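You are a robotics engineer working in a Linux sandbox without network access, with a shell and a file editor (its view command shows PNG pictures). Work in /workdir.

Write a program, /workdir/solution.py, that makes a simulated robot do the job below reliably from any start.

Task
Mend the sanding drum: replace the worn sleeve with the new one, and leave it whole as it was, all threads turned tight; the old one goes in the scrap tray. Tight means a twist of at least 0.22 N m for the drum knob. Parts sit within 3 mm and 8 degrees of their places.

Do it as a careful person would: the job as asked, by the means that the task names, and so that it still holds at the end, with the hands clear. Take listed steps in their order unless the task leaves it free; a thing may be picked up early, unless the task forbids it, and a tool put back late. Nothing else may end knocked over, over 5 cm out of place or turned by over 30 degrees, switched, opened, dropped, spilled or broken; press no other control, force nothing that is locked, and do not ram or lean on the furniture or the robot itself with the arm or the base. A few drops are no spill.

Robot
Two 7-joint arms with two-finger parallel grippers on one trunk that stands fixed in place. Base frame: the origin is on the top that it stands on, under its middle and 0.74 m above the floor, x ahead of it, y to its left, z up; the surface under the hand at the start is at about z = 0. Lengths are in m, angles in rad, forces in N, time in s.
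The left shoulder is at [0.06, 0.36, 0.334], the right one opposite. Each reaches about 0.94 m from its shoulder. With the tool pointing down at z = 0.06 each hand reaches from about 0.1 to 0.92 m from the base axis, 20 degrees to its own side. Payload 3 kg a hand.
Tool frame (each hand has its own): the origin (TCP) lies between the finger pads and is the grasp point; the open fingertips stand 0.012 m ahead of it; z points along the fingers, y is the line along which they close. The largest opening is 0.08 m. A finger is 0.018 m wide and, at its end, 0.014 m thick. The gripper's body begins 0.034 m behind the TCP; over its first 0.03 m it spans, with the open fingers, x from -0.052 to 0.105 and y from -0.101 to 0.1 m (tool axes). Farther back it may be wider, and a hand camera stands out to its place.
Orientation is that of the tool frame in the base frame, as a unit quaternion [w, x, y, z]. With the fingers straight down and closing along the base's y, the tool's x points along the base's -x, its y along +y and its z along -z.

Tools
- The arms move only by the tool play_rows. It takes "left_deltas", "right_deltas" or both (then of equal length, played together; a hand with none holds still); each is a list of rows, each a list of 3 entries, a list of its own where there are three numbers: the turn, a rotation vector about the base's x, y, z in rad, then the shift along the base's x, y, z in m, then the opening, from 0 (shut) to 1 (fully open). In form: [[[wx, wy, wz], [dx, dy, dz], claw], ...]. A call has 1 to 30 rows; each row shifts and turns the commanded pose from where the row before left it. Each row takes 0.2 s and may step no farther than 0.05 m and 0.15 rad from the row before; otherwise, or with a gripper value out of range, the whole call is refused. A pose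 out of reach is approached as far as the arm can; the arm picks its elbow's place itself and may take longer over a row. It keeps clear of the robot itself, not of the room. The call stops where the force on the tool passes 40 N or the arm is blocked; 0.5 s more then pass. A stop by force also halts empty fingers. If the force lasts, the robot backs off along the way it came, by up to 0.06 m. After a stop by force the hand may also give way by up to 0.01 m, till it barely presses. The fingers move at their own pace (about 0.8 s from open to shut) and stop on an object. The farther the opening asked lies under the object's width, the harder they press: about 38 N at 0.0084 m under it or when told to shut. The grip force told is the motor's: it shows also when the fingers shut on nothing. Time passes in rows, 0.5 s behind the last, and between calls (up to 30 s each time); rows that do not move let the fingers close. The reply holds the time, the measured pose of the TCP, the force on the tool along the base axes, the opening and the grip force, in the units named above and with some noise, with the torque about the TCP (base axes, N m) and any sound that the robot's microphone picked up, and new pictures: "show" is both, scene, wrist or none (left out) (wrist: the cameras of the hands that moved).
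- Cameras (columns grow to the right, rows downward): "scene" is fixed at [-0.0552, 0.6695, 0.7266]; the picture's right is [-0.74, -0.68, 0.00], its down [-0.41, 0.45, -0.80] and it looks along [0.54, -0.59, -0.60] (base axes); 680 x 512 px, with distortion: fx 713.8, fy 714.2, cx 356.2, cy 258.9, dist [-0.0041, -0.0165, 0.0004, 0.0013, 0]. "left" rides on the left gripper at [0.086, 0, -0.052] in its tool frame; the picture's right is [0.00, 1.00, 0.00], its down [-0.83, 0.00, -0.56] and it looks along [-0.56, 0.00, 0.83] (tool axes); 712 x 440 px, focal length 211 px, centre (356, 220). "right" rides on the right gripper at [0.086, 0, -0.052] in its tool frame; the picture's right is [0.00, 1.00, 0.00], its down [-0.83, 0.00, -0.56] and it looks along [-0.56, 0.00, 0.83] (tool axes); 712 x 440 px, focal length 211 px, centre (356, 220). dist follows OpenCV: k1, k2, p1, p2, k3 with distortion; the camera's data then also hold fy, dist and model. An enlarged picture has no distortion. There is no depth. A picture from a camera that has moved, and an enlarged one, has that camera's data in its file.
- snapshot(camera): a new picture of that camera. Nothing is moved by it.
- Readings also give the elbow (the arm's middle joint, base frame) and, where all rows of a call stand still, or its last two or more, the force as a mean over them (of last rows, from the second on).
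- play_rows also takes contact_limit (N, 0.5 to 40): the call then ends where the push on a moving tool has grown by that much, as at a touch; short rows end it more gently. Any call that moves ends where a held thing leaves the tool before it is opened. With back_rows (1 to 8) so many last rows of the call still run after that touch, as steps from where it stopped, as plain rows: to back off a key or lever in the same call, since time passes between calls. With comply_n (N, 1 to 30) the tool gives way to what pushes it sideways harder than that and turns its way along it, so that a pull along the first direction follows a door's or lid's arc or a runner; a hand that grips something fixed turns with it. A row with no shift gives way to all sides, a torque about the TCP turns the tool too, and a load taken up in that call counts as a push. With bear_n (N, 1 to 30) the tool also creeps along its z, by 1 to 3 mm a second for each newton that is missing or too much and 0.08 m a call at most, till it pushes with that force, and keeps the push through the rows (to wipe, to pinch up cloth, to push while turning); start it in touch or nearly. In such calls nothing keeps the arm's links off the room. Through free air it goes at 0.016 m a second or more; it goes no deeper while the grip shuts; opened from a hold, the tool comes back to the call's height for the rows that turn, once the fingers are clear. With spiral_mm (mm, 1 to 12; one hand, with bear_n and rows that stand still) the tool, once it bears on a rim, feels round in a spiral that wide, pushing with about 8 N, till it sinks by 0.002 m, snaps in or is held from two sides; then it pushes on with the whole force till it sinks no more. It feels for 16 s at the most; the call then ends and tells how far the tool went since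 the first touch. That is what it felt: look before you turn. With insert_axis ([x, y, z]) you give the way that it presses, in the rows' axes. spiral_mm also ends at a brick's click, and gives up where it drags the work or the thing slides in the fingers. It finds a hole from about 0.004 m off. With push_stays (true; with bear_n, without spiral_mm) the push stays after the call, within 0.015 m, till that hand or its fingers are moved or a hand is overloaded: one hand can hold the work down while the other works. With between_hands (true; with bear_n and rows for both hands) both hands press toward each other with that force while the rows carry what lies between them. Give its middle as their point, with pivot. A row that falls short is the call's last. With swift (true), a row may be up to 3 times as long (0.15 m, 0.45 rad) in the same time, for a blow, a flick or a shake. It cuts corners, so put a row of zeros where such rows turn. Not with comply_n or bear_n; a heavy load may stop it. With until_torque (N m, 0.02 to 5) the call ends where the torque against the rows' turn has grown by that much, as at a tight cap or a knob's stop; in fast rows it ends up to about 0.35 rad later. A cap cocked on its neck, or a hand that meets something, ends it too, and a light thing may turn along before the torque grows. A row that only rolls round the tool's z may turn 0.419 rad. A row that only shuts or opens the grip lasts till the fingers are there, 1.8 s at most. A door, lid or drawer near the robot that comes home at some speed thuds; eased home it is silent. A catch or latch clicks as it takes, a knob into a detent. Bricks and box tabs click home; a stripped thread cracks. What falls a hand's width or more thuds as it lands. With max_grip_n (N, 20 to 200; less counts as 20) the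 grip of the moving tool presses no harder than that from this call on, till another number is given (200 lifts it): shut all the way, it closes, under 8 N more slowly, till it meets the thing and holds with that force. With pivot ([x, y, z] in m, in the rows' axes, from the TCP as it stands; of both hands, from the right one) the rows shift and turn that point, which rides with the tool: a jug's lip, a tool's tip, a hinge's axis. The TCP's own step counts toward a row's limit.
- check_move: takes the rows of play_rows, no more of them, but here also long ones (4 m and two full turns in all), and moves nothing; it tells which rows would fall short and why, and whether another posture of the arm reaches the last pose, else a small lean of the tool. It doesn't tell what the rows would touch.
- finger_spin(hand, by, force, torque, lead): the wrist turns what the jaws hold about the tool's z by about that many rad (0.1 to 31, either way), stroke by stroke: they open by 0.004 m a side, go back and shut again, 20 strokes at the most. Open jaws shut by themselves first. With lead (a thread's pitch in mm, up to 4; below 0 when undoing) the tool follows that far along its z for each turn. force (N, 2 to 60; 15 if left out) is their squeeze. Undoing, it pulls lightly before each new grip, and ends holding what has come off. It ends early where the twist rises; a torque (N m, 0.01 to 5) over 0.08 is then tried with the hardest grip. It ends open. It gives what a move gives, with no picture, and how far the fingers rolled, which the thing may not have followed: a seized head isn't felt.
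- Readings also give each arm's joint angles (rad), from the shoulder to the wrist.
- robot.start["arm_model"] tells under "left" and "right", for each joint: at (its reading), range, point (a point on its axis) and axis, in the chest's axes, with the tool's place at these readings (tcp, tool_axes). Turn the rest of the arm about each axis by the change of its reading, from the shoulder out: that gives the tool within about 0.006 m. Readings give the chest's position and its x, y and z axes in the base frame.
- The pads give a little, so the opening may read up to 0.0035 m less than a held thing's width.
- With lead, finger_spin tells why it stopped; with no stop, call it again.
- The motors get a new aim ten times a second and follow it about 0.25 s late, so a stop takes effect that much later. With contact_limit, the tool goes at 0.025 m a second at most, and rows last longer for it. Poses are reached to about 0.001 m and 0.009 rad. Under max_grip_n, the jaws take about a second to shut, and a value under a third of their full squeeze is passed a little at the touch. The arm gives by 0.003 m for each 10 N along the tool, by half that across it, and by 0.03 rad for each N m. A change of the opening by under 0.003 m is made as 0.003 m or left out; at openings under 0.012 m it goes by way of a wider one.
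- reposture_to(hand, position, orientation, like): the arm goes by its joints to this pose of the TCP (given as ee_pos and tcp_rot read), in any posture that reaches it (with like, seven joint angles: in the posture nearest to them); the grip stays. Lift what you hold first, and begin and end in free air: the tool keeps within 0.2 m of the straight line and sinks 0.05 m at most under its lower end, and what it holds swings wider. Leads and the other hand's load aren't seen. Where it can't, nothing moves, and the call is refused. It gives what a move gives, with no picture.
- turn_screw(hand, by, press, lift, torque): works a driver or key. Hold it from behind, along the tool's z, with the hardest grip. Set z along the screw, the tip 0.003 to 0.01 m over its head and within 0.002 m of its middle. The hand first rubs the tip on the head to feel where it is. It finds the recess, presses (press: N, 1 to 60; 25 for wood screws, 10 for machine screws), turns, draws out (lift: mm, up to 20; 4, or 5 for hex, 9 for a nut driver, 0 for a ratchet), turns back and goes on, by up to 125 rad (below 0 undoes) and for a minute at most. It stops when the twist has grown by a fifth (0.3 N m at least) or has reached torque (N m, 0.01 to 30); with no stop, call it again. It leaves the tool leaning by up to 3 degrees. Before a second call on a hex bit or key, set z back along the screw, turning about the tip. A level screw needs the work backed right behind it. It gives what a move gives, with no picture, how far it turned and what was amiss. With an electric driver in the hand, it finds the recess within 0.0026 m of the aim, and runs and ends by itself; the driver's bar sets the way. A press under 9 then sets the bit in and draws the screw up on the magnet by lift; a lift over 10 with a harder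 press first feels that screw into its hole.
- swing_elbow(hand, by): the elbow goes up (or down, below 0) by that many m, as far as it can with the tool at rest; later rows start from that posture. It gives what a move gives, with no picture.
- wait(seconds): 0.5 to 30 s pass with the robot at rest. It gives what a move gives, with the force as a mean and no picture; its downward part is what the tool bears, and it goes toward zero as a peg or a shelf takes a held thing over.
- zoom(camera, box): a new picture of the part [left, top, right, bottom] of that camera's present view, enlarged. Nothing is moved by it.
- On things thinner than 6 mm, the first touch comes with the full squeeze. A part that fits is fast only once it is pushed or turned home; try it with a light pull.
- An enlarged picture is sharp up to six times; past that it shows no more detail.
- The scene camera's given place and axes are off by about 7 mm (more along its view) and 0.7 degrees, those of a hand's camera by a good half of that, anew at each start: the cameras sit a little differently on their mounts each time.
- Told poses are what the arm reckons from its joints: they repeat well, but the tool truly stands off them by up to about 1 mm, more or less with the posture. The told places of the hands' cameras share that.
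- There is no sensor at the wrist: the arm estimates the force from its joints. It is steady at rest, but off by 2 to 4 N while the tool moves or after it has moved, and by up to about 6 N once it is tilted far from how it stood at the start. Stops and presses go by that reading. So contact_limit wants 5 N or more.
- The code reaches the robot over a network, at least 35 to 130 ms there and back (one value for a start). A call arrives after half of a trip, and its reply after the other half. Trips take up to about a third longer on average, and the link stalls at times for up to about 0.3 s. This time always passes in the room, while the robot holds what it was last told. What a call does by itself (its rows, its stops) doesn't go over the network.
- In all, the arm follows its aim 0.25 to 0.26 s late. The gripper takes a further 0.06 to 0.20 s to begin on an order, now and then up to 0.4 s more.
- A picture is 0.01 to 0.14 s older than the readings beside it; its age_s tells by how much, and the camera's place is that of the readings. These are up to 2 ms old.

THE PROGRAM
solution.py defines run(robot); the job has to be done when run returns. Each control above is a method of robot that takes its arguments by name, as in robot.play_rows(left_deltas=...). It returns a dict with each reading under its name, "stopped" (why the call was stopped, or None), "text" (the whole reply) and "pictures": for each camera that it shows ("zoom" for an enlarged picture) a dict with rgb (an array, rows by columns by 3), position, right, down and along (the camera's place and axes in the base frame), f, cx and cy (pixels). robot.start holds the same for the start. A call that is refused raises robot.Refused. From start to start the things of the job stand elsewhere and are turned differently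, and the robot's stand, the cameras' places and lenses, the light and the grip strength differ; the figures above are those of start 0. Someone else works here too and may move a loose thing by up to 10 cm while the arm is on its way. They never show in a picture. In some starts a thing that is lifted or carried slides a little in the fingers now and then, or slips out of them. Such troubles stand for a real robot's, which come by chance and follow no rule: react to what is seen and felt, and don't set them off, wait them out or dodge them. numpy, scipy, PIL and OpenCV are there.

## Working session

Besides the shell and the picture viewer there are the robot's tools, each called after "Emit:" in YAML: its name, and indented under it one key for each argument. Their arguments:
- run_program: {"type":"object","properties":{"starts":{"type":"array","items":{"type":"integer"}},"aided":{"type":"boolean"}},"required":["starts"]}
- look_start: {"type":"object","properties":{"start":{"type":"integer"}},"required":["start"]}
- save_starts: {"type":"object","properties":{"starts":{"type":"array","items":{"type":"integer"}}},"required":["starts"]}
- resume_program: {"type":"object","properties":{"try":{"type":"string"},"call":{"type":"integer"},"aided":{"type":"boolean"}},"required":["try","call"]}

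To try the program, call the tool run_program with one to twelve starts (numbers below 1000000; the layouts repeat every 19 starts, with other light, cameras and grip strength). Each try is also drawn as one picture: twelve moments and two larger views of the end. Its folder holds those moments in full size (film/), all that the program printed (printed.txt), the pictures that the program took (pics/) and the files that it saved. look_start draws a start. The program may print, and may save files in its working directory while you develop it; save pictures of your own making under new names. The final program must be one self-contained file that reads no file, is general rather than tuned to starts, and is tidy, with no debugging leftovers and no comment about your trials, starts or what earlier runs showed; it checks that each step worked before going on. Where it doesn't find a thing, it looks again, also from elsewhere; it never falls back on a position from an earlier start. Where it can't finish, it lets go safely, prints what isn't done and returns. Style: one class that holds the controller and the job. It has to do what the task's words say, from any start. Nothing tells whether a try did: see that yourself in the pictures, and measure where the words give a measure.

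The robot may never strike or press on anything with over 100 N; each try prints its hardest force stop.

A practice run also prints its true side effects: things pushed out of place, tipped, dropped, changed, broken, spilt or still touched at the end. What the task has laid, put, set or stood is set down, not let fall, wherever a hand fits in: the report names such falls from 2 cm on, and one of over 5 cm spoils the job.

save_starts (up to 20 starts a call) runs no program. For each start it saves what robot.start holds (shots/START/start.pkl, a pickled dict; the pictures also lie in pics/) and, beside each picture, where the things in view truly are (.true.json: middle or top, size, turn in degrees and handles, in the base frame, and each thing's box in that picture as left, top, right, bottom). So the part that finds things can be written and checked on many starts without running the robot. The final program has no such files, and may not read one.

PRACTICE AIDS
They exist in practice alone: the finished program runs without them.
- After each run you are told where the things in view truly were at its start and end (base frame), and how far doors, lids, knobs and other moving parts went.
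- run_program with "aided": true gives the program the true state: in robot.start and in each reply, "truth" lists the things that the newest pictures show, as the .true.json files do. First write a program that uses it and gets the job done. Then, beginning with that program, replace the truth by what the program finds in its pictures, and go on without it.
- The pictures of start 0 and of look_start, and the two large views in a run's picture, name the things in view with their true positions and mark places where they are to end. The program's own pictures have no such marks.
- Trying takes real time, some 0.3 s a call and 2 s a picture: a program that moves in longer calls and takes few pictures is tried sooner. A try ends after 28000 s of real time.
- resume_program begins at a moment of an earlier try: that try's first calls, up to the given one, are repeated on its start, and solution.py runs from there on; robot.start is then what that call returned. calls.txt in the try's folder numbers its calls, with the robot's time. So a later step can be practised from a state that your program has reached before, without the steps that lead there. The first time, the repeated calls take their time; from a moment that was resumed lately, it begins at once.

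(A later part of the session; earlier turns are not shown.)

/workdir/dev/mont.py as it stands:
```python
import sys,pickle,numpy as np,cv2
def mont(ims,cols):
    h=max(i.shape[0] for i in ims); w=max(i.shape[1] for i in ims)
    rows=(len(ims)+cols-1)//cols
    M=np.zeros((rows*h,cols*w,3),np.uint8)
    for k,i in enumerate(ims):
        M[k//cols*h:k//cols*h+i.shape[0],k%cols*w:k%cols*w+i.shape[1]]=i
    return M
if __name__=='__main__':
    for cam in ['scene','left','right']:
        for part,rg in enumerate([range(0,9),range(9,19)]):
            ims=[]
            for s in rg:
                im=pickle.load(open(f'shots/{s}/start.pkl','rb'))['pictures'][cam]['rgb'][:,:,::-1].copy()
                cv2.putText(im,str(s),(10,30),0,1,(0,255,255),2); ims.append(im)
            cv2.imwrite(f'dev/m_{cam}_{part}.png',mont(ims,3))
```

View /workdir/dev/m_scene_0.png

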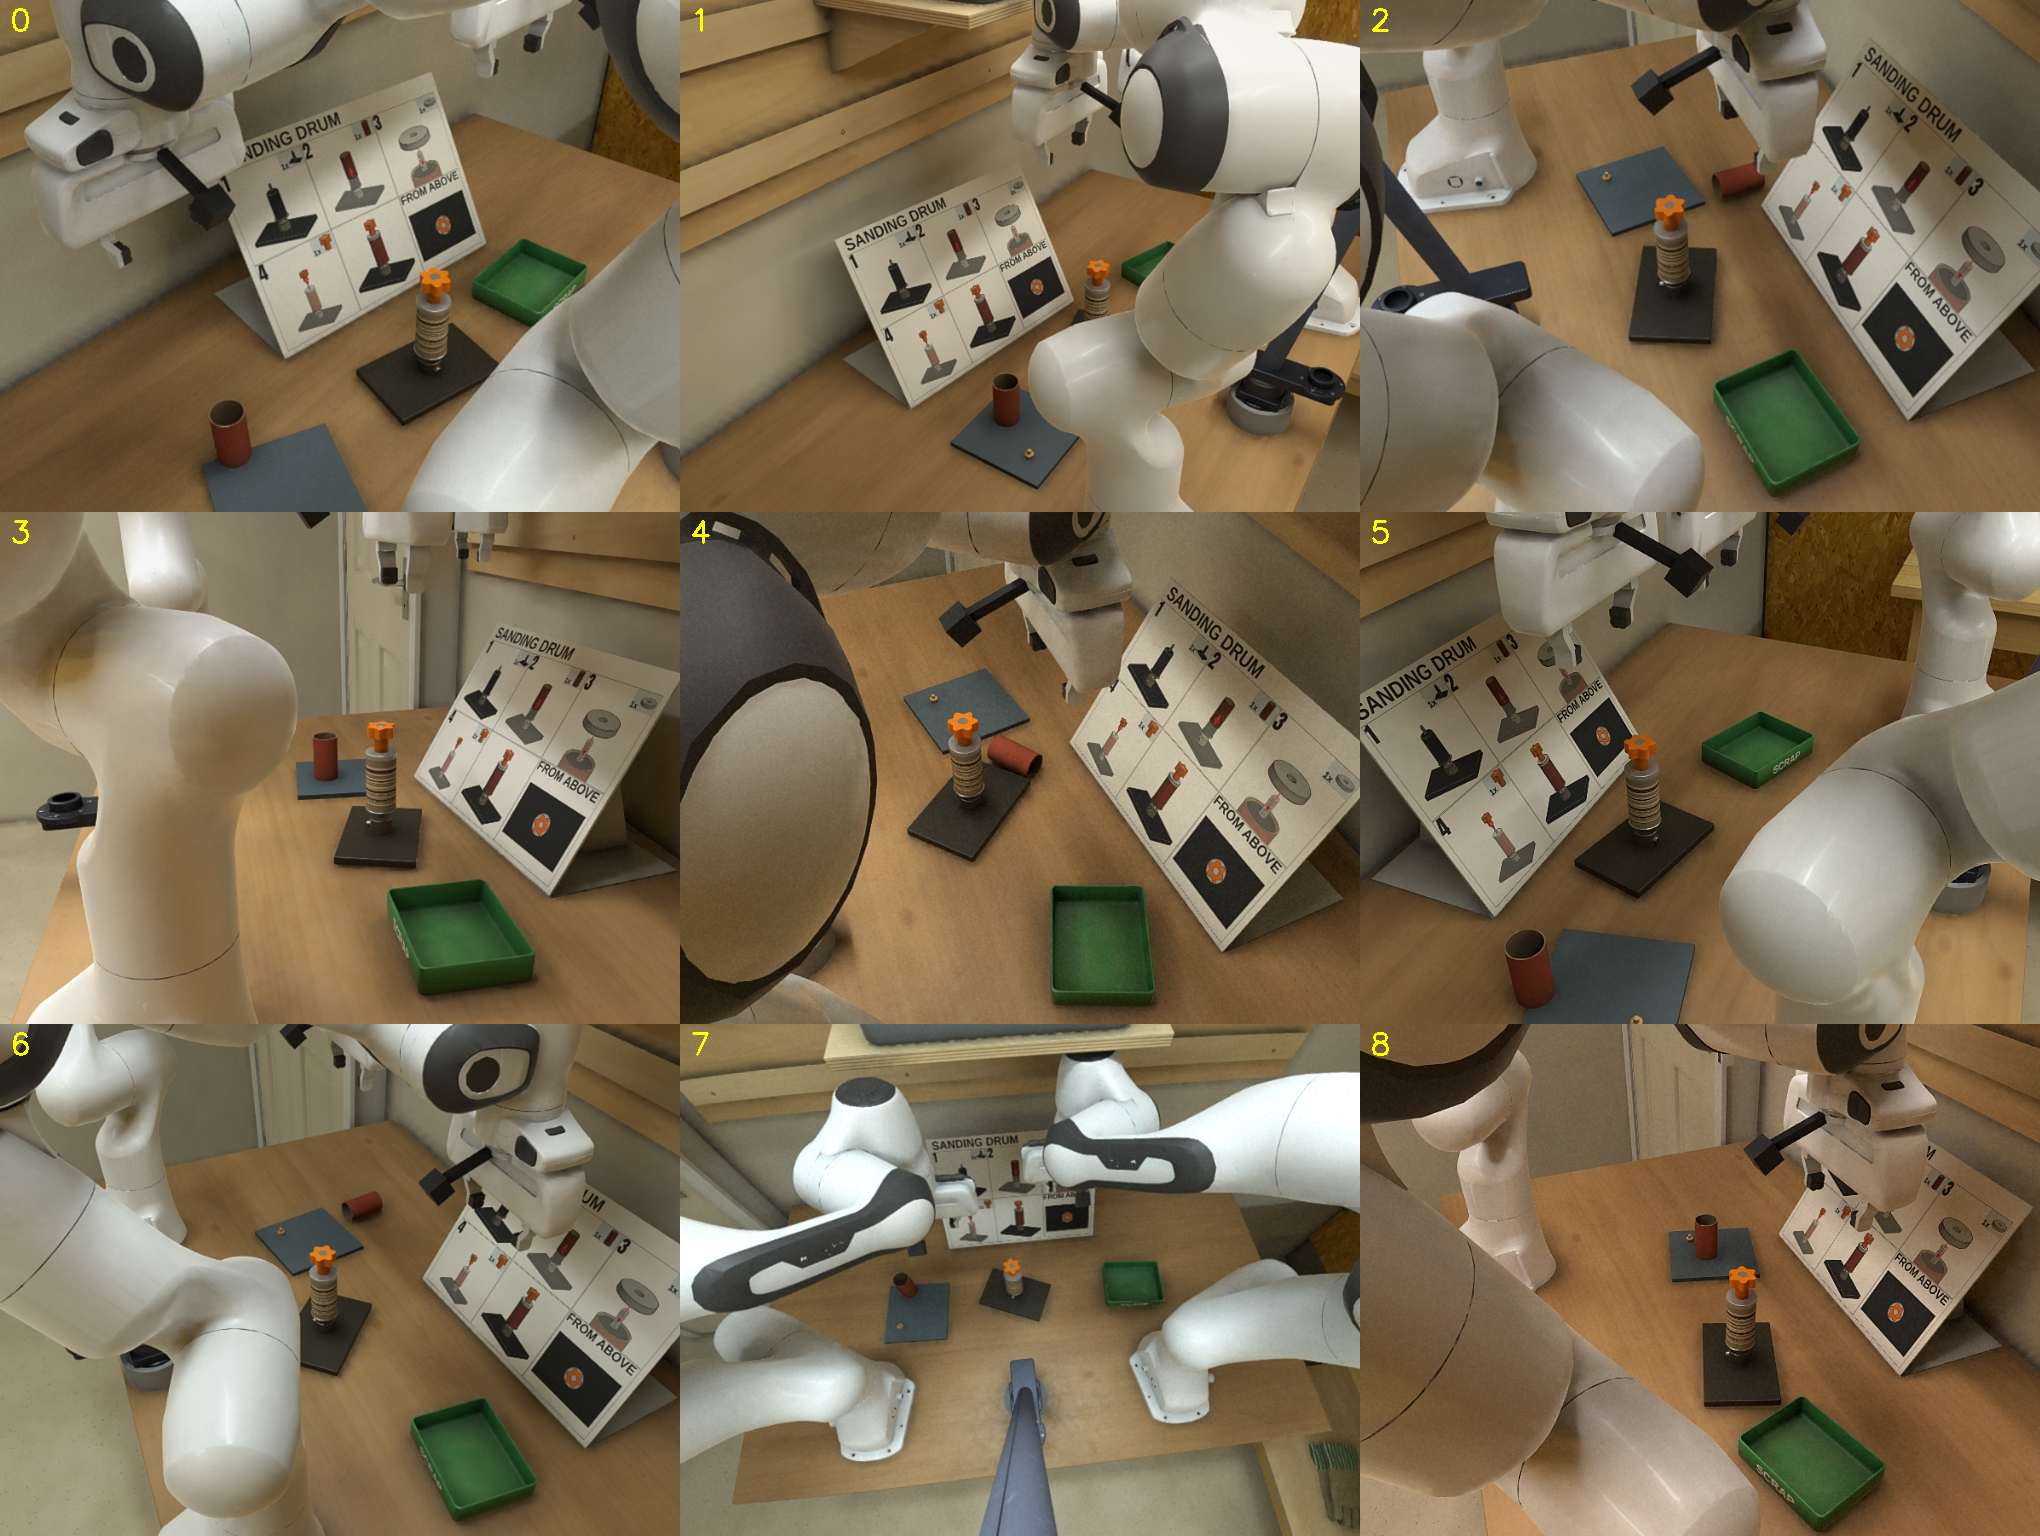

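View /workdir/dev/m_right_0.png

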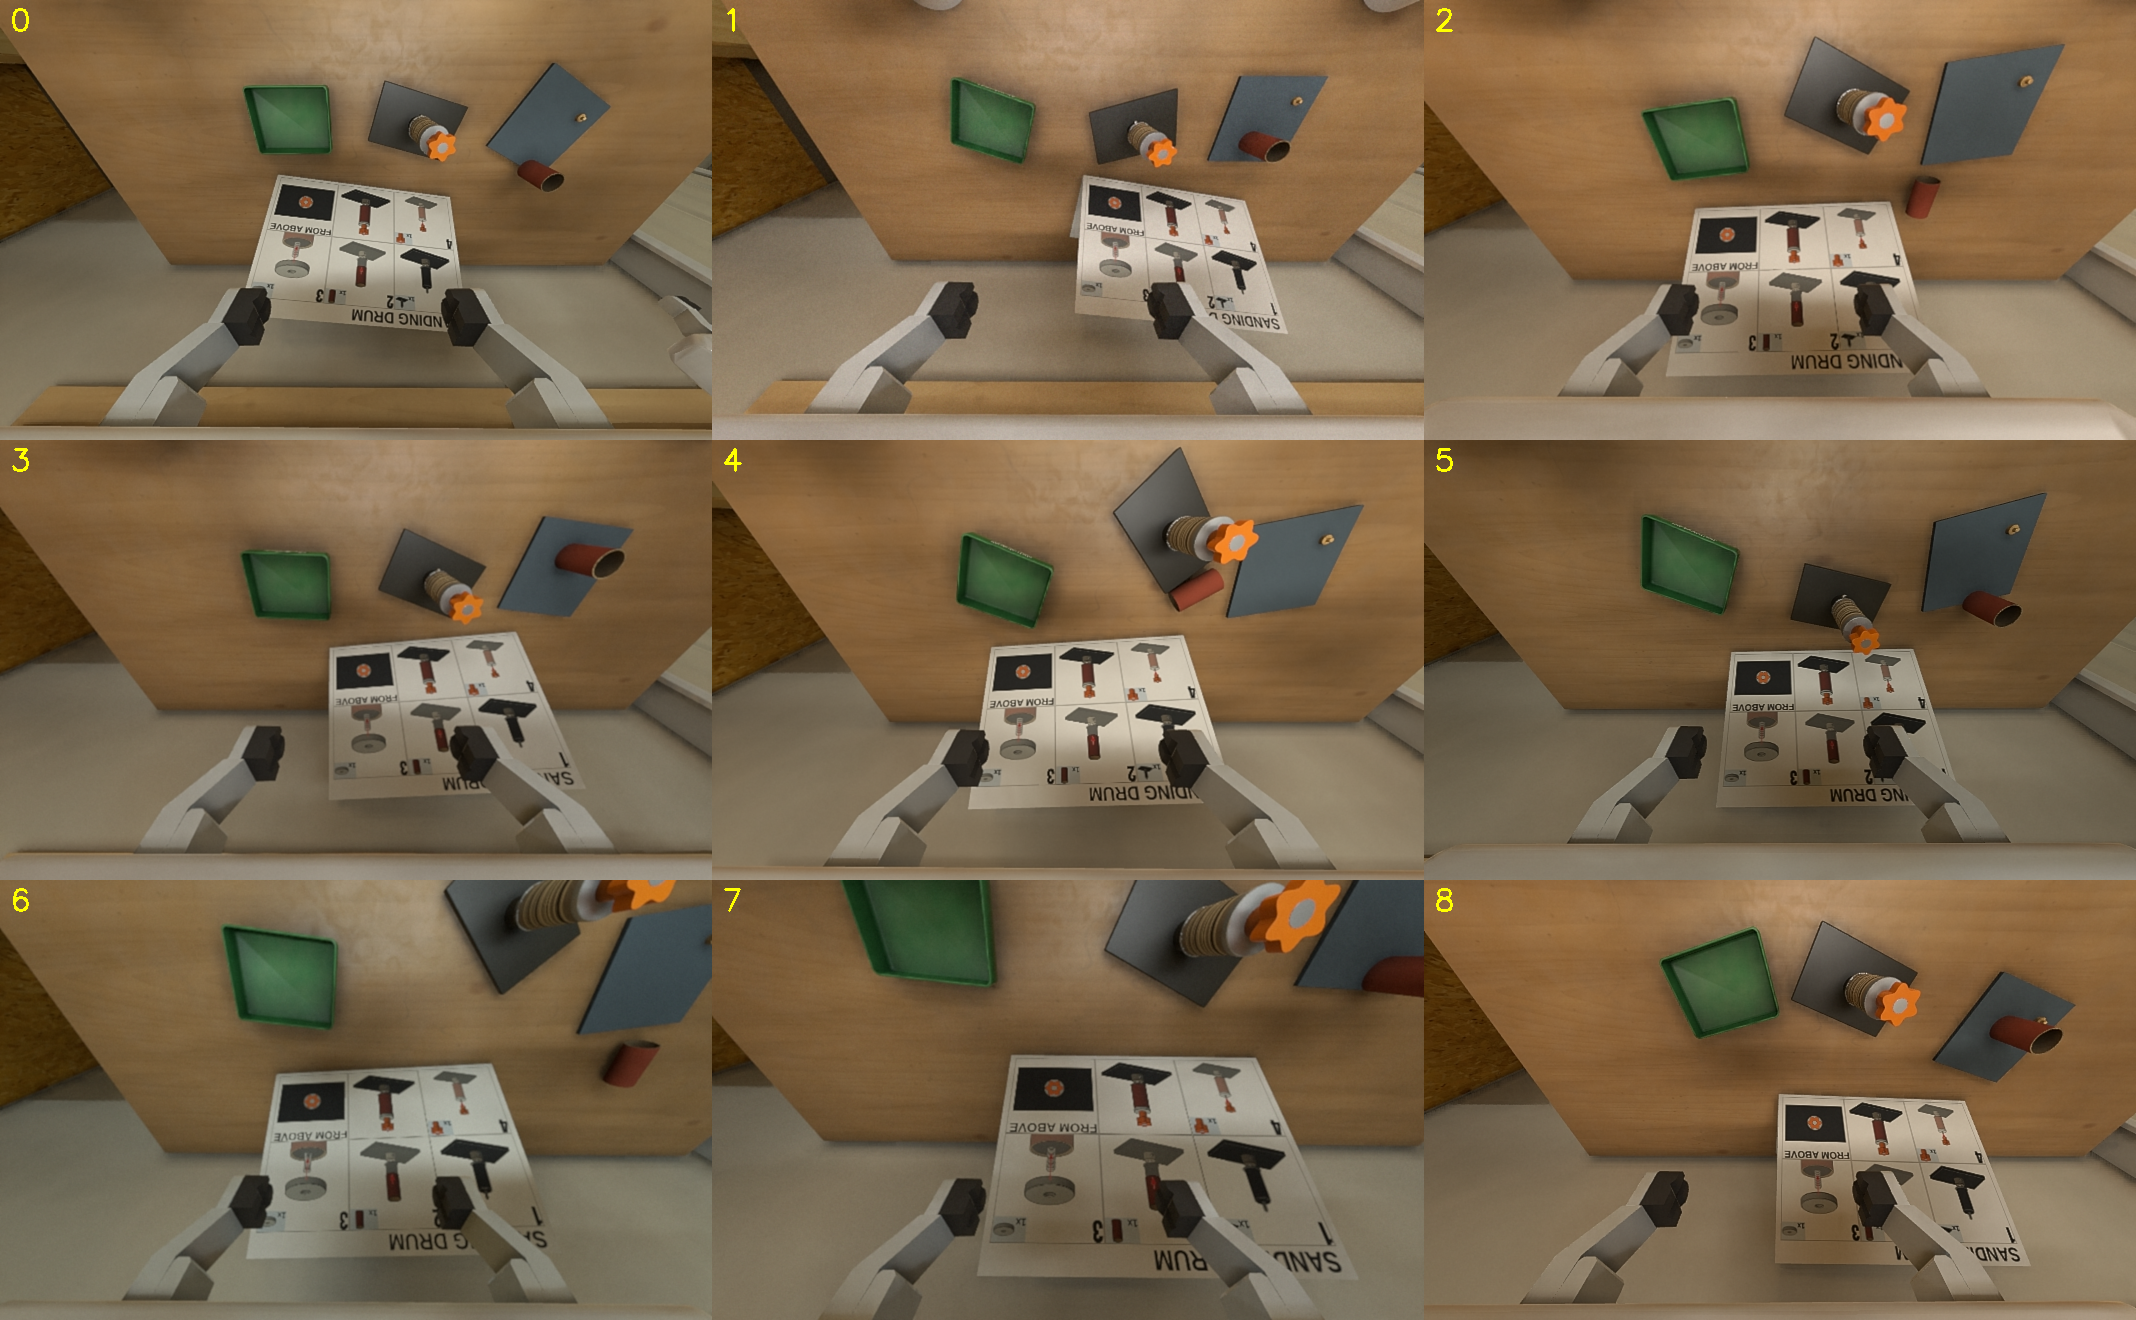

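```bash
cd /workdir; cat > solution.py <<'E'
import numpy as np, cv2
from scipy.spatial.transform import Rotation as Rot
def run(robot):
    st=robot.start
    print(st.keys()); print(st.get('truth'))
    def save(n,r,c):
        cv2.imwrite(n+'.png',r['pictures'][c]['rgb'][:,:,::-1])
    r=robot.zoom(camera='scene',box=[215,70,490,360]); print(r['text']); print({k:v for k,v in r['pictures']['zoom'].items() if k!='rgb'}, r['pictures']['zoom']['rgb'].shape); save('leaf',r,'zoom')
    r=robot.zoom(camera='scene',box=[370,255,500,400]); save('drum',r,'zoom')
    r=robot.zoom(camera='scene',box=[380,90,480,200]); save('leaf3',r,'zoom')
    r=robot.zoom(camera='scene',box=[240,160,340,260]); save('leaf1',r,'zoom')
    r=robot.zoom(camera='left',box=[355,0,415,50]); save('peg',r,'zoom'); print({k:v for k,v in r['pictures']['zoom'].items() if k!='rgb'}, r['pictures']['zoom']['rgb'].shape)
    r=robot.zoom(camera='right',box=[395,100,475,175]); save('knob',r,'zoom')
    r=robot.wait(seconds=0.5); print(r['text']); print(r.keys())
E
```

```text
(no output)
```

Emit:
run_program:
  starts: [0]
  aided: true

```text
start 0: the program ran to its end; ended at 2 s after 7 calls; force stops 0; side effects: none; picture: runs/002_start0/film.png
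truly, at the start (base frame, m): sanding drum middle [0.337, 0.106, 0.075], turned -105.0 degrees; new sleeve middle [0.43, 0.374, 0.047], turned -113.0 degrees; clamp disc middle [0.337, 0.106, 0.132], turned -105.0 degrees; drum knob middle [0.337, 0.106, 0.154], turned -105.0 degrees; worn sleeve middle [0.337, 0.106, 0.09], turned -105.0 degrees; scrap tray top [0.329, -0.14, 0.004], turned 90.0 degrees; spares board middle [0.343, 0.373, 0.012], turned -116.0 degrees; leaflet middle [0.571, -0.002, 0.133], turned -98.0 degrees; scrap tray middle [0.329, -0.14, 0.018], turned -90.0 degrees
truly, at the end (base frame, m): sanding drum middle [0.337, 0.106, 0.075], turned -105.0 degrees; new sleeve middle [0.43, 0.374, 0.047], turned -113.0 degrees; clamp disc middle [0.337, 0.106, 0.132], turned -105.0 degrees; drum knob middle [0.337, 0.106, 0.154], turned -105.0 degrees; worn sleeve middle [0.337, 0.106, 0.09], turned -105.0 degrees; scrap tray top [0.329, -0.14, 0.004], turned 90.0 degrees; spares board middle [0.343, 0.373, 0.012], turned -116.0 degrees; leaflet middle [0.571, -0.002, 0.133], turned -98.0 degrees; scrap tray middle [0.329, -0.14, 0.018], turned -90.0 degrees
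, 0.154], 'size': [0.039, 0.037, 0.037], 'yaw': -105.0, 'tilt': 0, 'foot_top_z': [0.136, 0.173]}, {'name': 'worn sleeve', 'centre': [0.337, 0.106, 0.09], 'size': [0.043, 0.043, 0.076], 'yaw': -105.0, 'tilt': 0, 'foot_top_z': [0.052, 0.128]}, {'name': 'scrap tray', 'top': [0.329, -0.14, 0.004], 'size': [0.14, 0.11], 'yaw': 90.0}, {'name': 'spares board', 'centre': [0.343, 0.373, 0.012], 'size': [0.16, 0.16, 0.024], 'yaw': -116.0, 'tilt': 0, 'foot_top_z': [0.0, 0.024]}, {'name': 'leaflet', 'centre': [0.571, -0.002, 0.133], 'size': [0.42, 0.193, 0.265], 'yaw': -98.0, 'tilt': 0, 'foot_top_z': [0.0, 0.265]}, {'name': 'scrap tray', 'centre': [0.329, -0.14, 0.018], 'size': [0.15, 0.12, 0.035], 'yaw': -90.0, 'tilt': 0, 'foot_top_z': [0.0, 0.035]}]
1.77 times; it has an f, cx and cy of its own
{'position': array([-0.0552,  0.6695,  0.7266]), 'right': array([-0.7371, -0.6758,  0.    ]), 'down': array([-0.4083,  0.4453, -0.7969]), 'along': array([ 0.5385, -0.5873, -0.6042]), 'f': 1262.4, 'cx': 346.8, 'cy': 334.3, 'age_s': 0.117} (513, 680, 3)
{'position': array([0.3758, 0.3875, 0.388 ]), 'right': array([-8.0e-04,  1.0e+00,  1.1e-03]), 'down': array([0.8265, 0.    , 0.563 ]), 'along': array([ 0.563 ,  0.0013, -0.8265]), 'f': 1857.8, 'cx': 100.8, 'cy': 1936.0, 'age_s': 0.128} (440, 712, 3)
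t: 2.1
left_ee_pos: [0.4623, 0.3878, 0.3351]
left_tcp_rot: [0.0, 0.0, 1.0, 0.0]
left_force: [-0.2, -0.3, 0.9]
left_mean force: [-0.31, -0.23, 0.75]
left_wrist_torque: [0.04, -0.02, -0.02]
left_grip_width: 0.0799
left_gripper_force: 0.1
left_joint angles: [-0.075, -0.443, 0.007, 2.517, 0.003, 1.068, -0.072]
left_elbow: [-0.001, 0.355, 0.655]
right_ee_pos: [0.3357, -0.0133, 0.4227]
right_tcp_rot: [0.0, 0.0, 1.0, -0.001]
right_force: [0.1, 0.0, 0.0]
right_mean force: [0.0, 0.0, -0.02]
right_wrist_torque: [0.01, 0.0, 0.01]
right_grip_width: 0.0799
right_gripper_force: 0.0
right_joint angles: [0.677, -0.375, 0.192, 2.222, 0.072, 1.29, 0.836]
right_elbow: [0.019, -0.3729, 0.6581]
chest position: [0.0, 0.0, 0.3341]
chest axes: [[1.0, 0.0, 0.0], [0.0, 1.0, 0.0], [0.0, 0.0, 1.0]]
dict_keys(['stopped', 'text', 't', 'left_ee_pos', 'left_tcp_rot', 'left_force', 'left_mean force', 'left_wrist_torque', 'left_grip_width', 'left_gripper_force', 'left_joint angles', 'left_elbow', 'right_ee_pos', 'right_tcp_rot', 'right_force', 'right_mean force', 'right_wrist_torque', 'right_grip_width', 'right_gripper_force', 'right_joint angles', 'right_elbow', 'chest position', 'chest axes', 'truth', 'pictures'])
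```

```bash
cd /workdir; ls -R runs/002_start0; cat runs/002_start0/calls.txt; python3 -c "
import cv2,sys
sys.path.insert(0,'dev')
from mont import mont
import glob
d='runs/002_start0/'
fs=[glob.glob(d+'**/'+n+'.png',recursive=True)[0] for n in ['leaf','drum','leaf3','leaf1','peg','knob']]
cv2.imwrite('dev/t.png',mont([cv2.imread(f) for f in fs],3))"
```

```text
runs/002_start0:
calls.txt
drum.png
film
film.png
knob.png
leaf.png
leaf1.png
leaf3.png
peg.png
pics
printed.txt
solution.py

runs/002_start0/film:
00_0s.png
01_0s.png
02_0s.png
03_0s.png
04_0s.png
05_0s.png
06_2s.png
07_2s.png
08_2s.png
09_2s.png
10_2s.png
11_2s.png

runs/002_start0/pics:
000_left.json
000_left.png
000_right.json
000_right.png
000_scene.json
000_scene.png
001_zoom.json
001_zoom.png
002_zoom.json
002_zoom.png
003_zoom.json
003_zoom.png
004_zoom.json
004_zoom.png
005_zoom.json
005_zoom.png
006_zoom.json
006_zoom.png
1 0.1 s zoom
2 0.3 s zoom
3 0.5 s zoom
4 0.6 s zoom
5 0.8 s zoom
6 0.9 s zoom
7 2.1 s wait
```

View /workdir/dev/t.png

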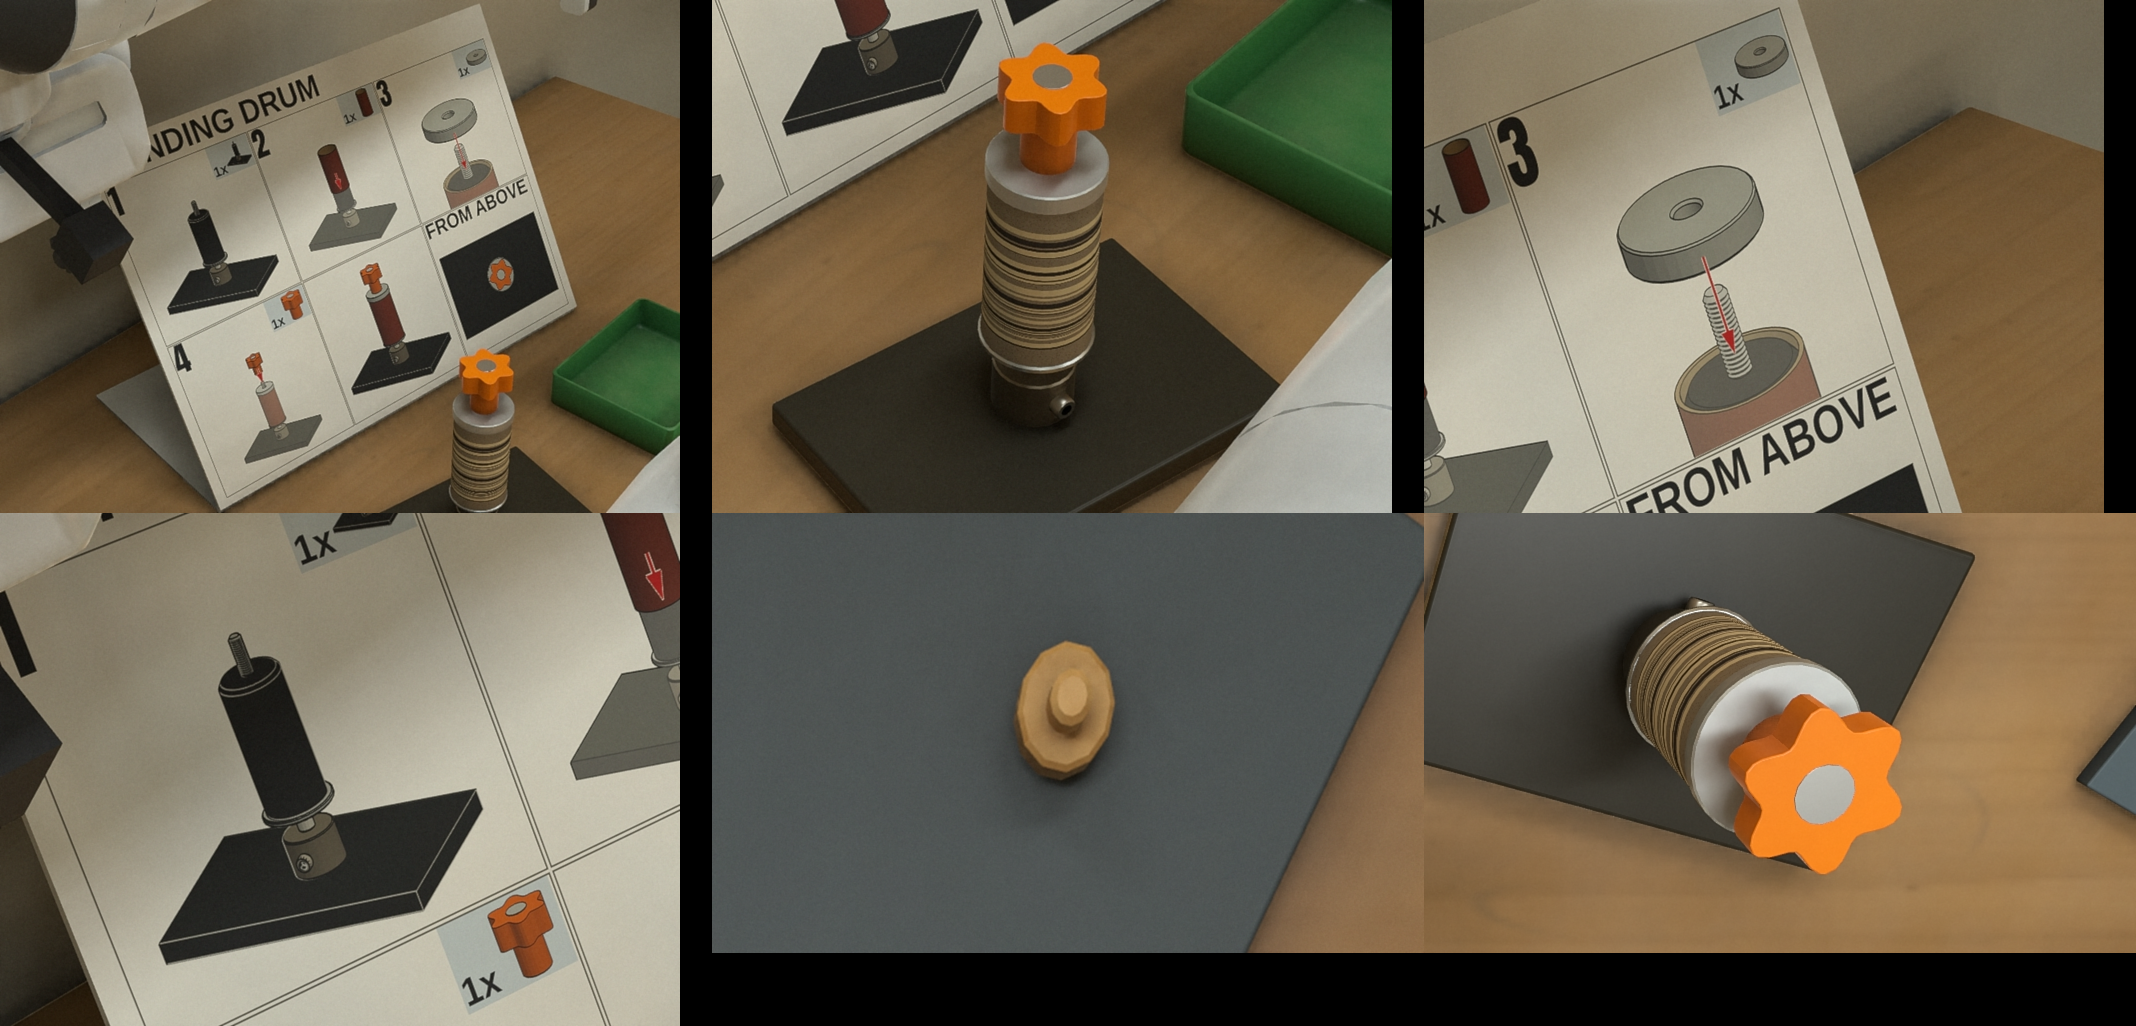

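```bash
cd /workdir; cat > dev/base.py <<'E'
import numpy as np, cv2, pickle
from scipy.spatial.transform import Rotation as Rot
DOWN=np.diag([-1.,1,-1])
def down(yaw): return Rot.from_euler('z',yaw).as_matrix()@DOWN
class X:
    def __init__(s,robot):
        s.robot=robot; s.r=robot.start; s.claw={h:min(1,s.r[h+'_grip_width']/0.08) for h in('left','right')}; s.truth=robot.start.get('truth'); s.n=0
    def take(s,r):
        if 'left_ee_pos' in r: s.r=r
        if r.get('truth'): s.truth=r['truth']
        return r
    def T(s,name):
        for t in s.truth:
            if t['name']==name and 'centre' in t: return t
    def pos(s,h): return np.array(s.r[h+'_ee_pos'])
    def rot(s,h):
        w,x,y,z=s.r[h+'_tcp_rot']; return Rot.from_quat([x,y,z,w]).as_matrix()
    def rep(s,h,tag=''):
        r=s.r
        extra=[l for l in r['text'].split('\n') if not l.startswith(('left_','right_','chest','t:','truth'))]
        print(tag,'t',r['t'],h,r[h+'_ee_pos'],r[h+'_tcp_rot'],'F',r[h+'_force'],r.get(h+'_mean force'),'T',r[h+'_wrist_torque'],'w',r[h+'_grip_width'],r[h+'_gripper_force'],'stop',r['stopped'],extra)
    def go(s,h,p=None,R=None,claw=None,step=0.04,hold=0,**kw):
        p0,R0=s.pos(h),s.rot(h)
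        p=p0 if p is None else np.array(p,float); R=R0 if R is None else R
        if claw is not None: s.claw[h]=claw
        w=Rot.from_matrix(R@R0.T).as_rotvec(); d=p-p0
        n=max(1,int(np.ceil(max(np.linalg.norm(d)/step,np.linalg.norm(w)/0.14))))
        rows=[[list(w/n),list(d/n),s.claw[h]]]*n+[[[0,0,0],[0,0,0],s.claw[h]]]*hold
        for i in range(0,len(rows),30):
            r=s.take(s.robot.play_rows(**{h+'_deltas':rows[i:i+30]},**kw))
            if r['stopped']: break
        return r
    def grip(s,h,c,**kw):
        s.claw[h]=c
        return s.take(s.robot.play_rows(**{h+'_deltas':[[[0,0,0],[0,0,0],c]]*3},**kw))
    def snap(s,cam,name):
        r=s.robot.snapshot(camera=cam); s.take(r); p=r['pictures'][cam]; s.save(p,name); return p
    def save(s,p,name):
        cv2.imwrite(name+'.png',p['rgb'][:,:,::-1]); pickle.dump(p,open(name+'.pkl','wb'))
    def zoom(s,cam,P,half,name):
        if cam=='scene': c=s.robot.start['pictures']['scene'] if 'scene' in s.robot.start['pictures'] else s.snap('scene','sc')
        else:
            R=s.rot(cam); c=dict(position=s.pos(cam)+R@[0.086,0,-0.052],right=R@[0,1,0],down=R@[-0.8265,0,-0.563],along=R@[-0.563,0,0.8265],f=211.1,cx=356,cy=220)
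        d=np.array(P)-c['position']; z=d@c['along']; u=c['cx']+c['f']*d@c['right']/z; v=c['cy']+c['f']*d@c['down']/z; k=c['f']*half/z
        W,H=(680,512) if cam=='scene' else (712,440)
        box=[int(max(0,u-k)),int(max(0,v-k)),int(min(W,u+k)),int(min(H,v+k))]
        r=s.robot.zoom(camera=cam,box=box); s.take(r); p=r['pictures']['zoom']; s.save(p,name); return p
E
cat > dev/e1.py <<'E'
def run(robot):
    x=X(robot); h='right'
    k=np.array(x.T('drum knob')['centre']); yaw=np.radians(x.T('drum knob')['yaw'])
    x.go('left',[0.3,0.42,0.35]); 
    R=down(yaw+np.radians(120))
    x.go(h,[k[0],k[1],0.23],R); x.rep(h,'above')
    x.snap(h,'a0'); x.zoom(h,[k[0],k[1],0.165],0.035,'a1')
    x.go(h,[k[0],k[1],0.166],R); x.rep(h,'at')
    x.snap(h,'a2')
    x.grip(h,0); x.rep(h,'shut')
    x.snap(h,'a3')
    x.take(robot.finger_spin(hand=h,by=-6.0,force=40,lead=-1.25)); x.rep(h,'spin')
    x.snap(h,'a4'); print(x.truth)
    x.zoom('scene',[k[0],k[1],0.15],0.05,'a5')
E
cat dev/base.py dev/e1.py > solution.py
cat > dev/show.py <<'E'
import sys,cv2,glob,os
sys.path.insert(0,'/workdir/dev')
from mont import mont
d=sorted(glob.glob('/workdir/runs/*'),key=os.path.getmtime)[-1] if sys.argv[1]=='last' else glob.glob('/workdir/runs/'+sys.argv[1]+'*')[0]
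cols=int(sys.argv[2]); fs=[]
for n in sys.argv[3:]: fs+=sorted(glob.glob(d+'/'+n+'.png'))
ims=[]
for f in fs:
    im=cv2.imread(f); cv2.putText(im,os.path.basename(f)[:-4],(5,20),0,0.6,(0,255,255),2); ims.append(im)
M=mont(ims,cols)
s=float(os.environ.get('S',1))
if s!=1: M=cv2.resize(M,None,fx=s,fy=s,interpolation=cv2.INTER_AREA)
cv2.imwrite('/workdir/dev/t.png',M); print(d,len(fs),M.shape)
E
```

```text
(no output)
```

Emit:
run_program:
  starts: [0]
  aided: true

```text
start 0: the program ran to its end; ended at 32 s after 11 calls; force stops 0; side effects: none; picture: runs/003_start0/film.png
truly, at the start (base frame, m): sanding drum middle [0.337, 0.106, 0.075], turned -105.0 degrees; new sleeve middle [0.43, 0.374, 0.047], turned -113.0 degrees; clamp disc middle [0.337, 0.106, 0.132], turned -105.0 degrees; drum knob middle [0.337, 0.106, 0.154], turned -105.0 degrees; worn sleeve middle [0.337, 0.106, 0.09], turned -105.0 degrees; scrap tray top [0.329, -0.14, 0.004], turned 90.0 degrees; spares board middle [0.343, 0.373, 0.012], turned -116.0 degrees; leaflet middle [0.571, -0.002, 0.133], turned -98.0 degrees; scrap tray middle [0.329, -0.14, 0.018], turned -90.0 degrees
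truly, at the end (base frame, m): sanding drum middle [0.337, 0.106, 0.075], turned -105.0 degrees; new sleeve middle [0.43, 0.374, 0.047], turned -113.0 degrees; clamp disc middle [0.337, 0.106, 0.132], turned -105.0 degrees; drum knob middle [0.337, 0.106, 0.156], turned -121.0 degrees; worn sleeve middle [0.337, 0.106, 0.09], turned -105.0 degrees; scrap tray top [0.329, -0.14, 0.004], turned 90.0 degrees; leaflet middle [0.571, -0.002, 0.133], turned -98.0 degrees; scrap tray middle [0.329, -0.14, 0.018], turned -90.0 degrees; spares board middle [0.343, 0.373, 0.012], turned -116.0 degrees
above t 3.6 right [0.3372, 0.1065, 0.2302] [0.0, -0.13, 0.992, 0.0] F [-0.3, -0.3, -1.1] None T [0.04, -0.09, -0.02] w 0.0799 0.1 stop None ["right joints allow a turn about the tool's z of: [1.222, -4.538]"]
at t 5.0 right [0.3367, 0.1057, 0.1657] [0.0, -0.13, 0.992, 0.0] F [-0.6, 0.7, -0.6] None T [-0.1, -0.17, 0.04] w 0.0799 0.0 stop None ["right joints allow a turn about the tool's z of: [1.222, -5.061]"]
shut t 7.3 right [0.3366, 0.1058, 0.1659] [0.0, -0.13, 0.992, 0.0] F [-1.3, 1.8, -0.3] [-1.03, 1.35, -0.5] T [-0.13, -0.22, 0.05] w 0.0362 38.1 stop None ["right joints allow a turn about the tool's z of: [1.222, -5.061]"]
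spin t 32.0 right [0.3359, 0.1056, 0.167] [0.0, 1.0, -0.011, -0.003] F [0.1, 0.7, -0.2] [0.05, 0.75, -0.35] T [-0.16, -0.04, -0.12] w 0.0553 0.2 stop None ['fingers rolled: -6.004', 'strokes: 3']
[{'name': 'sanding drum', 'centre': [0.337, 0.106, 0.075], 'size': [0.17, 0.11, 0.15], 'yaw': -105.0, 'tilt': 0, 'foot_top_z': [0.0, 0.15]}, {'name': 'new sleeve', 'centre': [0.43, 0.374, 0.047], 'size': [0.043, 0.043, 0.076], 'yaw': -113.0, 'tilt': 0, 'foot_top_z': [0.009, 0.085]}, {'name': 'clamp disc', 'centre': [0.337, 0.106, 0.132], 'size': [0.044, 0.044, 0.008], 'yaw': -105.0, 'tilt': 0, 'foot_top_z': [0.128, 0.136]}, {'name': 'drum knob', 'centre': [0.337, 0.106, 0.156], 'size': [0.039, 0.037, 0.037], 'yaw': -121.0, 'tilt': 0, 'foot_top_z': [0.137, 0.174]}, {'name': 'worn sleeve', 'centre': [0.337, 0.106, 0.09], 'size': [0.043, 0.043, 0.076], 'yaw': -105.0, 'tilt': 0, 'foot_top_z': [0.052, 0.128]}, {'name': 'scrap tray', 'top': [0.329, -0.14, 0.004], 'size': [0.14, 0.11], 'yaw': 90.0}, {'name': 'leaflet', 'centre': [0.571, -0.002, 0.133], 'size': [0.42, 0.193, 0.265], 'yaw': -98.0, 'tilt': 0, 'foot_top_z': [0.0, 0.265]}, {'name': 'scrap tray', 'centre': [0.329, -0.14, 0.018], 'size': [0.15, 0.12, 0.035], 'yaw': -90.0, 'tilt': 0, 'foot_top_z': [0.0, 0.035]}, {'name': 'spares board', 'centre': [0.343, 0.373, 0.012], 'size': [0.16, 0.16, 0.024], 'yaw': -116.0, 'tilt': 0, 'foot_top_z': [0.0, 0.024]}]
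```

```bash
cd /workdir; python3 dev/show.py last 3 'a?'
```

```text
/workdir/runs/003_start0 6 (1026, 2136, 3)
```

View /workdir/dev/t.png

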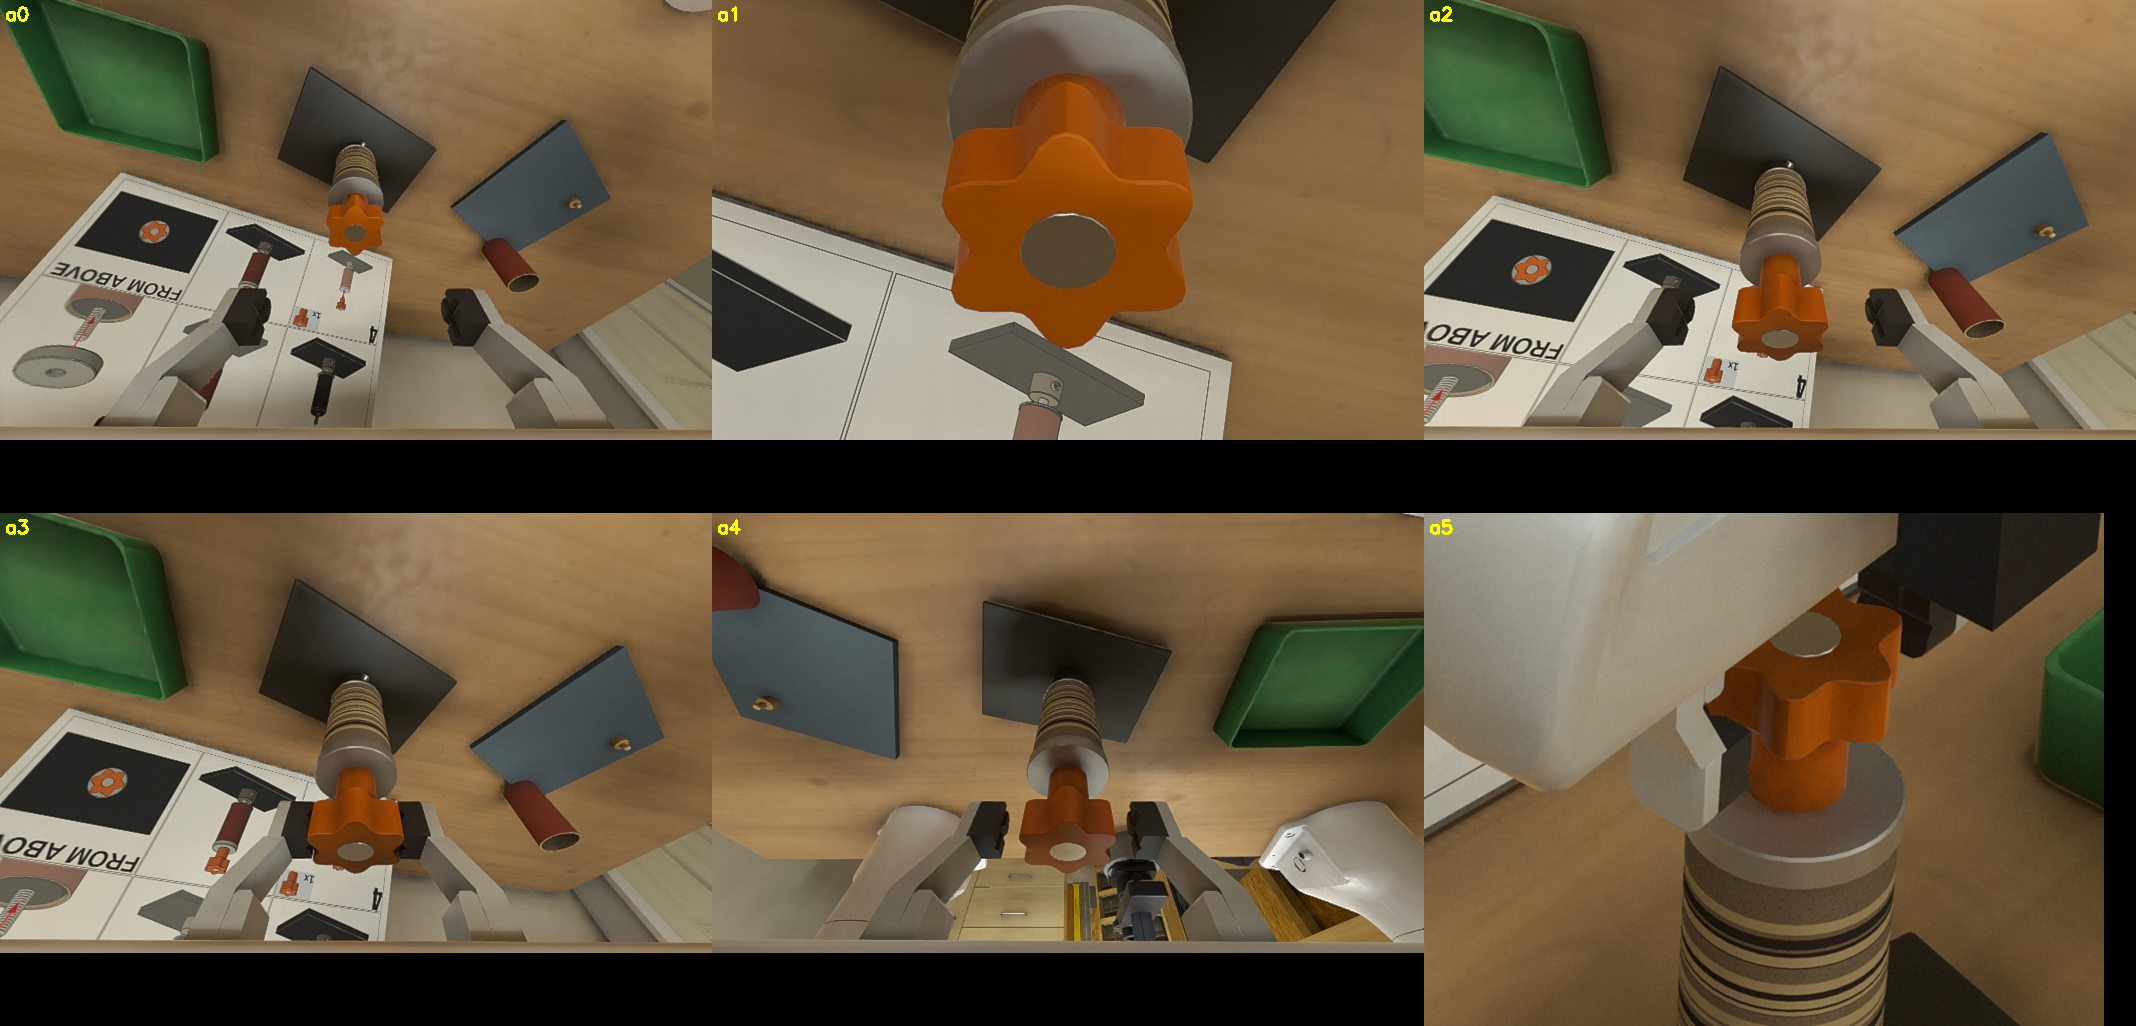

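```bash
cd /workdir; cat runs/003_start0/calls.txt; cat > dev/e2.py <<'E'
def run(robot):
    x=X(robot); h='right'
    for i in range(8):
        r=x.take(robot.finger_spin(hand=h,by=-15.0,force=15,lead=-1.25)); x.rep(h,'spin')
        if r[h+'_grip_width']<0.041: break
    x.claw[h]=0
    x.snap(h,'b0'); print(x.T('drum knob'))
    x.go(h,x.pos(h)+[0,0,0.02]); x.rep(h,'up')
    x.snap(h,'b1'); print(x.T('drum knob'))
    x.zoom(h,[0.337,0.106,0.15],0.04,'b2')
    x.zoom('scene',[0.337,0.106,0.15],0.04,'b3')
E
cat dev/base.py dev/e2.py > solution.py
```

```text
1 1.6 s play_rows
2 3.6 s play_rows
3 3.8 s snapshot
4 4.0 s zoom
5 5.0 s play_rows
6 5.1 s snapshot
7 7.3 s play_rows
8 7.4 s snapshot
9 32.0 s finger_spin
10 32.1 s snapshot
11 32.2 s zoom
```

Emit:
resume_program:
  try: "003_start0"
  call: 10
  aided: true

```text
start 0: the program ran to its end; ended at 195 s after 9 calls; force stops 0; side effects: drum knob is still touched; picture: runs/004_start0/film.png
truly, at the start (base frame, m): sanding drum middle [0.337, 0.106, 0.075], turned -105.0 degrees; new sleeve middle [0.43, 0.374, 0.047], turned -113.0 degrees; clamp disc middle [0.337, 0.106, 0.132], turned -105.0 degrees; drum knob middle [0.337, 0.106, 0.154], turned -105.0 degrees; worn sleeve middle [0.337, 0.106, 0.09], turned -105.0 degrees; scrap tray top [0.329, -0.14, 0.004], turned 90.0 degrees; spares board middle [0.343, 0.373, 0.012], turned -116.0 degrees; leaflet middle [0.571, -0.002, 0.133], turned -98.0 degrees; scrap tray middle [0.329, -0.14, 0.018], turned -90.0 degrees
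truly, at the end (base frame, m): sanding drum middle [0.335, 0.105, 0.075], turned -104.0 degrees; new sleeve middle [0.43, 0.374, 0.047], turned -113.0 degrees; clamp disc middle [0.335, 0.105, 0.132], turned -104.0 degrees; drum knob middle [0.336, 0.105, 0.187], turned -10.0 degrees; worn sleeve middle [0.335, 0.105, 0.09], turned -104.0 degrees; scrap tray top [0.329, -0.14, 0.004], turned 90.0 degrees; leaflet middle [0.571, -0.002, 0.133], turned -98.0 degrees; scrap tray middle [0.329, -0.14, 0.018], turned -90.0 degrees; spares board middle [0.343, 0.373, 0.012], turned -116.0 degrees
spin t 98.9 right [0.3355, 0.1052, 0.1697] [0.006, 0.573, 0.819, -0.002] F [-0.2, 1.1, -1.8] [-0.18, 1.18, -1.85] T [-0.23, 0.0, -0.16] w 0.0554 0.0 stop None ['fingers rolled: -14.486', 'strokes: 6']
spin t 161.3 right [0.3354, 0.1048, 0.1723] [0.004, 0.572, 0.82, 0.003] F [1.0, 0.9, -0.5] [0.97, 0.85, -0.43] T [-0.01, 0.14, -0.16] w 0.0554 0.1 stop None ['fingers rolled: -12.566', 'strokes: 5']
spin t 193.6 right [0.3351, 0.1051, 0.1789] [0.0, 0.571, 0.821, 0.002] F [-0.1, -0.2, -0.9] None T [-0.08, 0.04, -0.15] w 0.0364 18.1 stop it has come off its thread and is still held ['fingers rolled: -6.283', 'strokes: 3', 'stopped: it has come off its thread and is still held']
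{'name': 'drum knob', 'centre': [0.336, 0.105, 0.167], 'size': [0.039, 0.037, 0.037], 'yaw': -10.0, 'tilt': 1, 'foot_top_z': [0.148, 0.186]}
up t 194.7 right [0.3355, 0.1047, 0.1982] [0.0, 0.571, 0.821, 0.002] F [0.3, 0.6, -0.2] None T [-0.15, 0.04, -0.16] w 0.0362 36.8 stop None ["right joints allow a turn about the tool's z of: [5.934, -0.175]"]
{'name': 'drum knob', 'centre': [0.336, 0.104, 0.187], 'size': [0.039, 0.037, 0.037], 'yaw': -10.0, 'tilt': 1, 'foot_top_z': [0.168, 0.206]}
```

```bash
cd /workdir; cat runs/004_start0/calls.txt | tail -12; python3 dev/show.py last 2 'b?'
```

```text
8 7.4 s snapshot
9 32.0 s finger_spin
10 32.1 s snapshot
11 98.9 s finger_spin
12 161.3 s finger_spin
13 193.6 s finger_spin
14 193.8 s snapshot
15 194.7 s play_rows
16 194.8 s snapshot
17 194.9 s zoom
18 195.1 s snapshot
19 195.3 s zoom
/workdir/runs/004_start0 4 (1026, 1424, 3)
```

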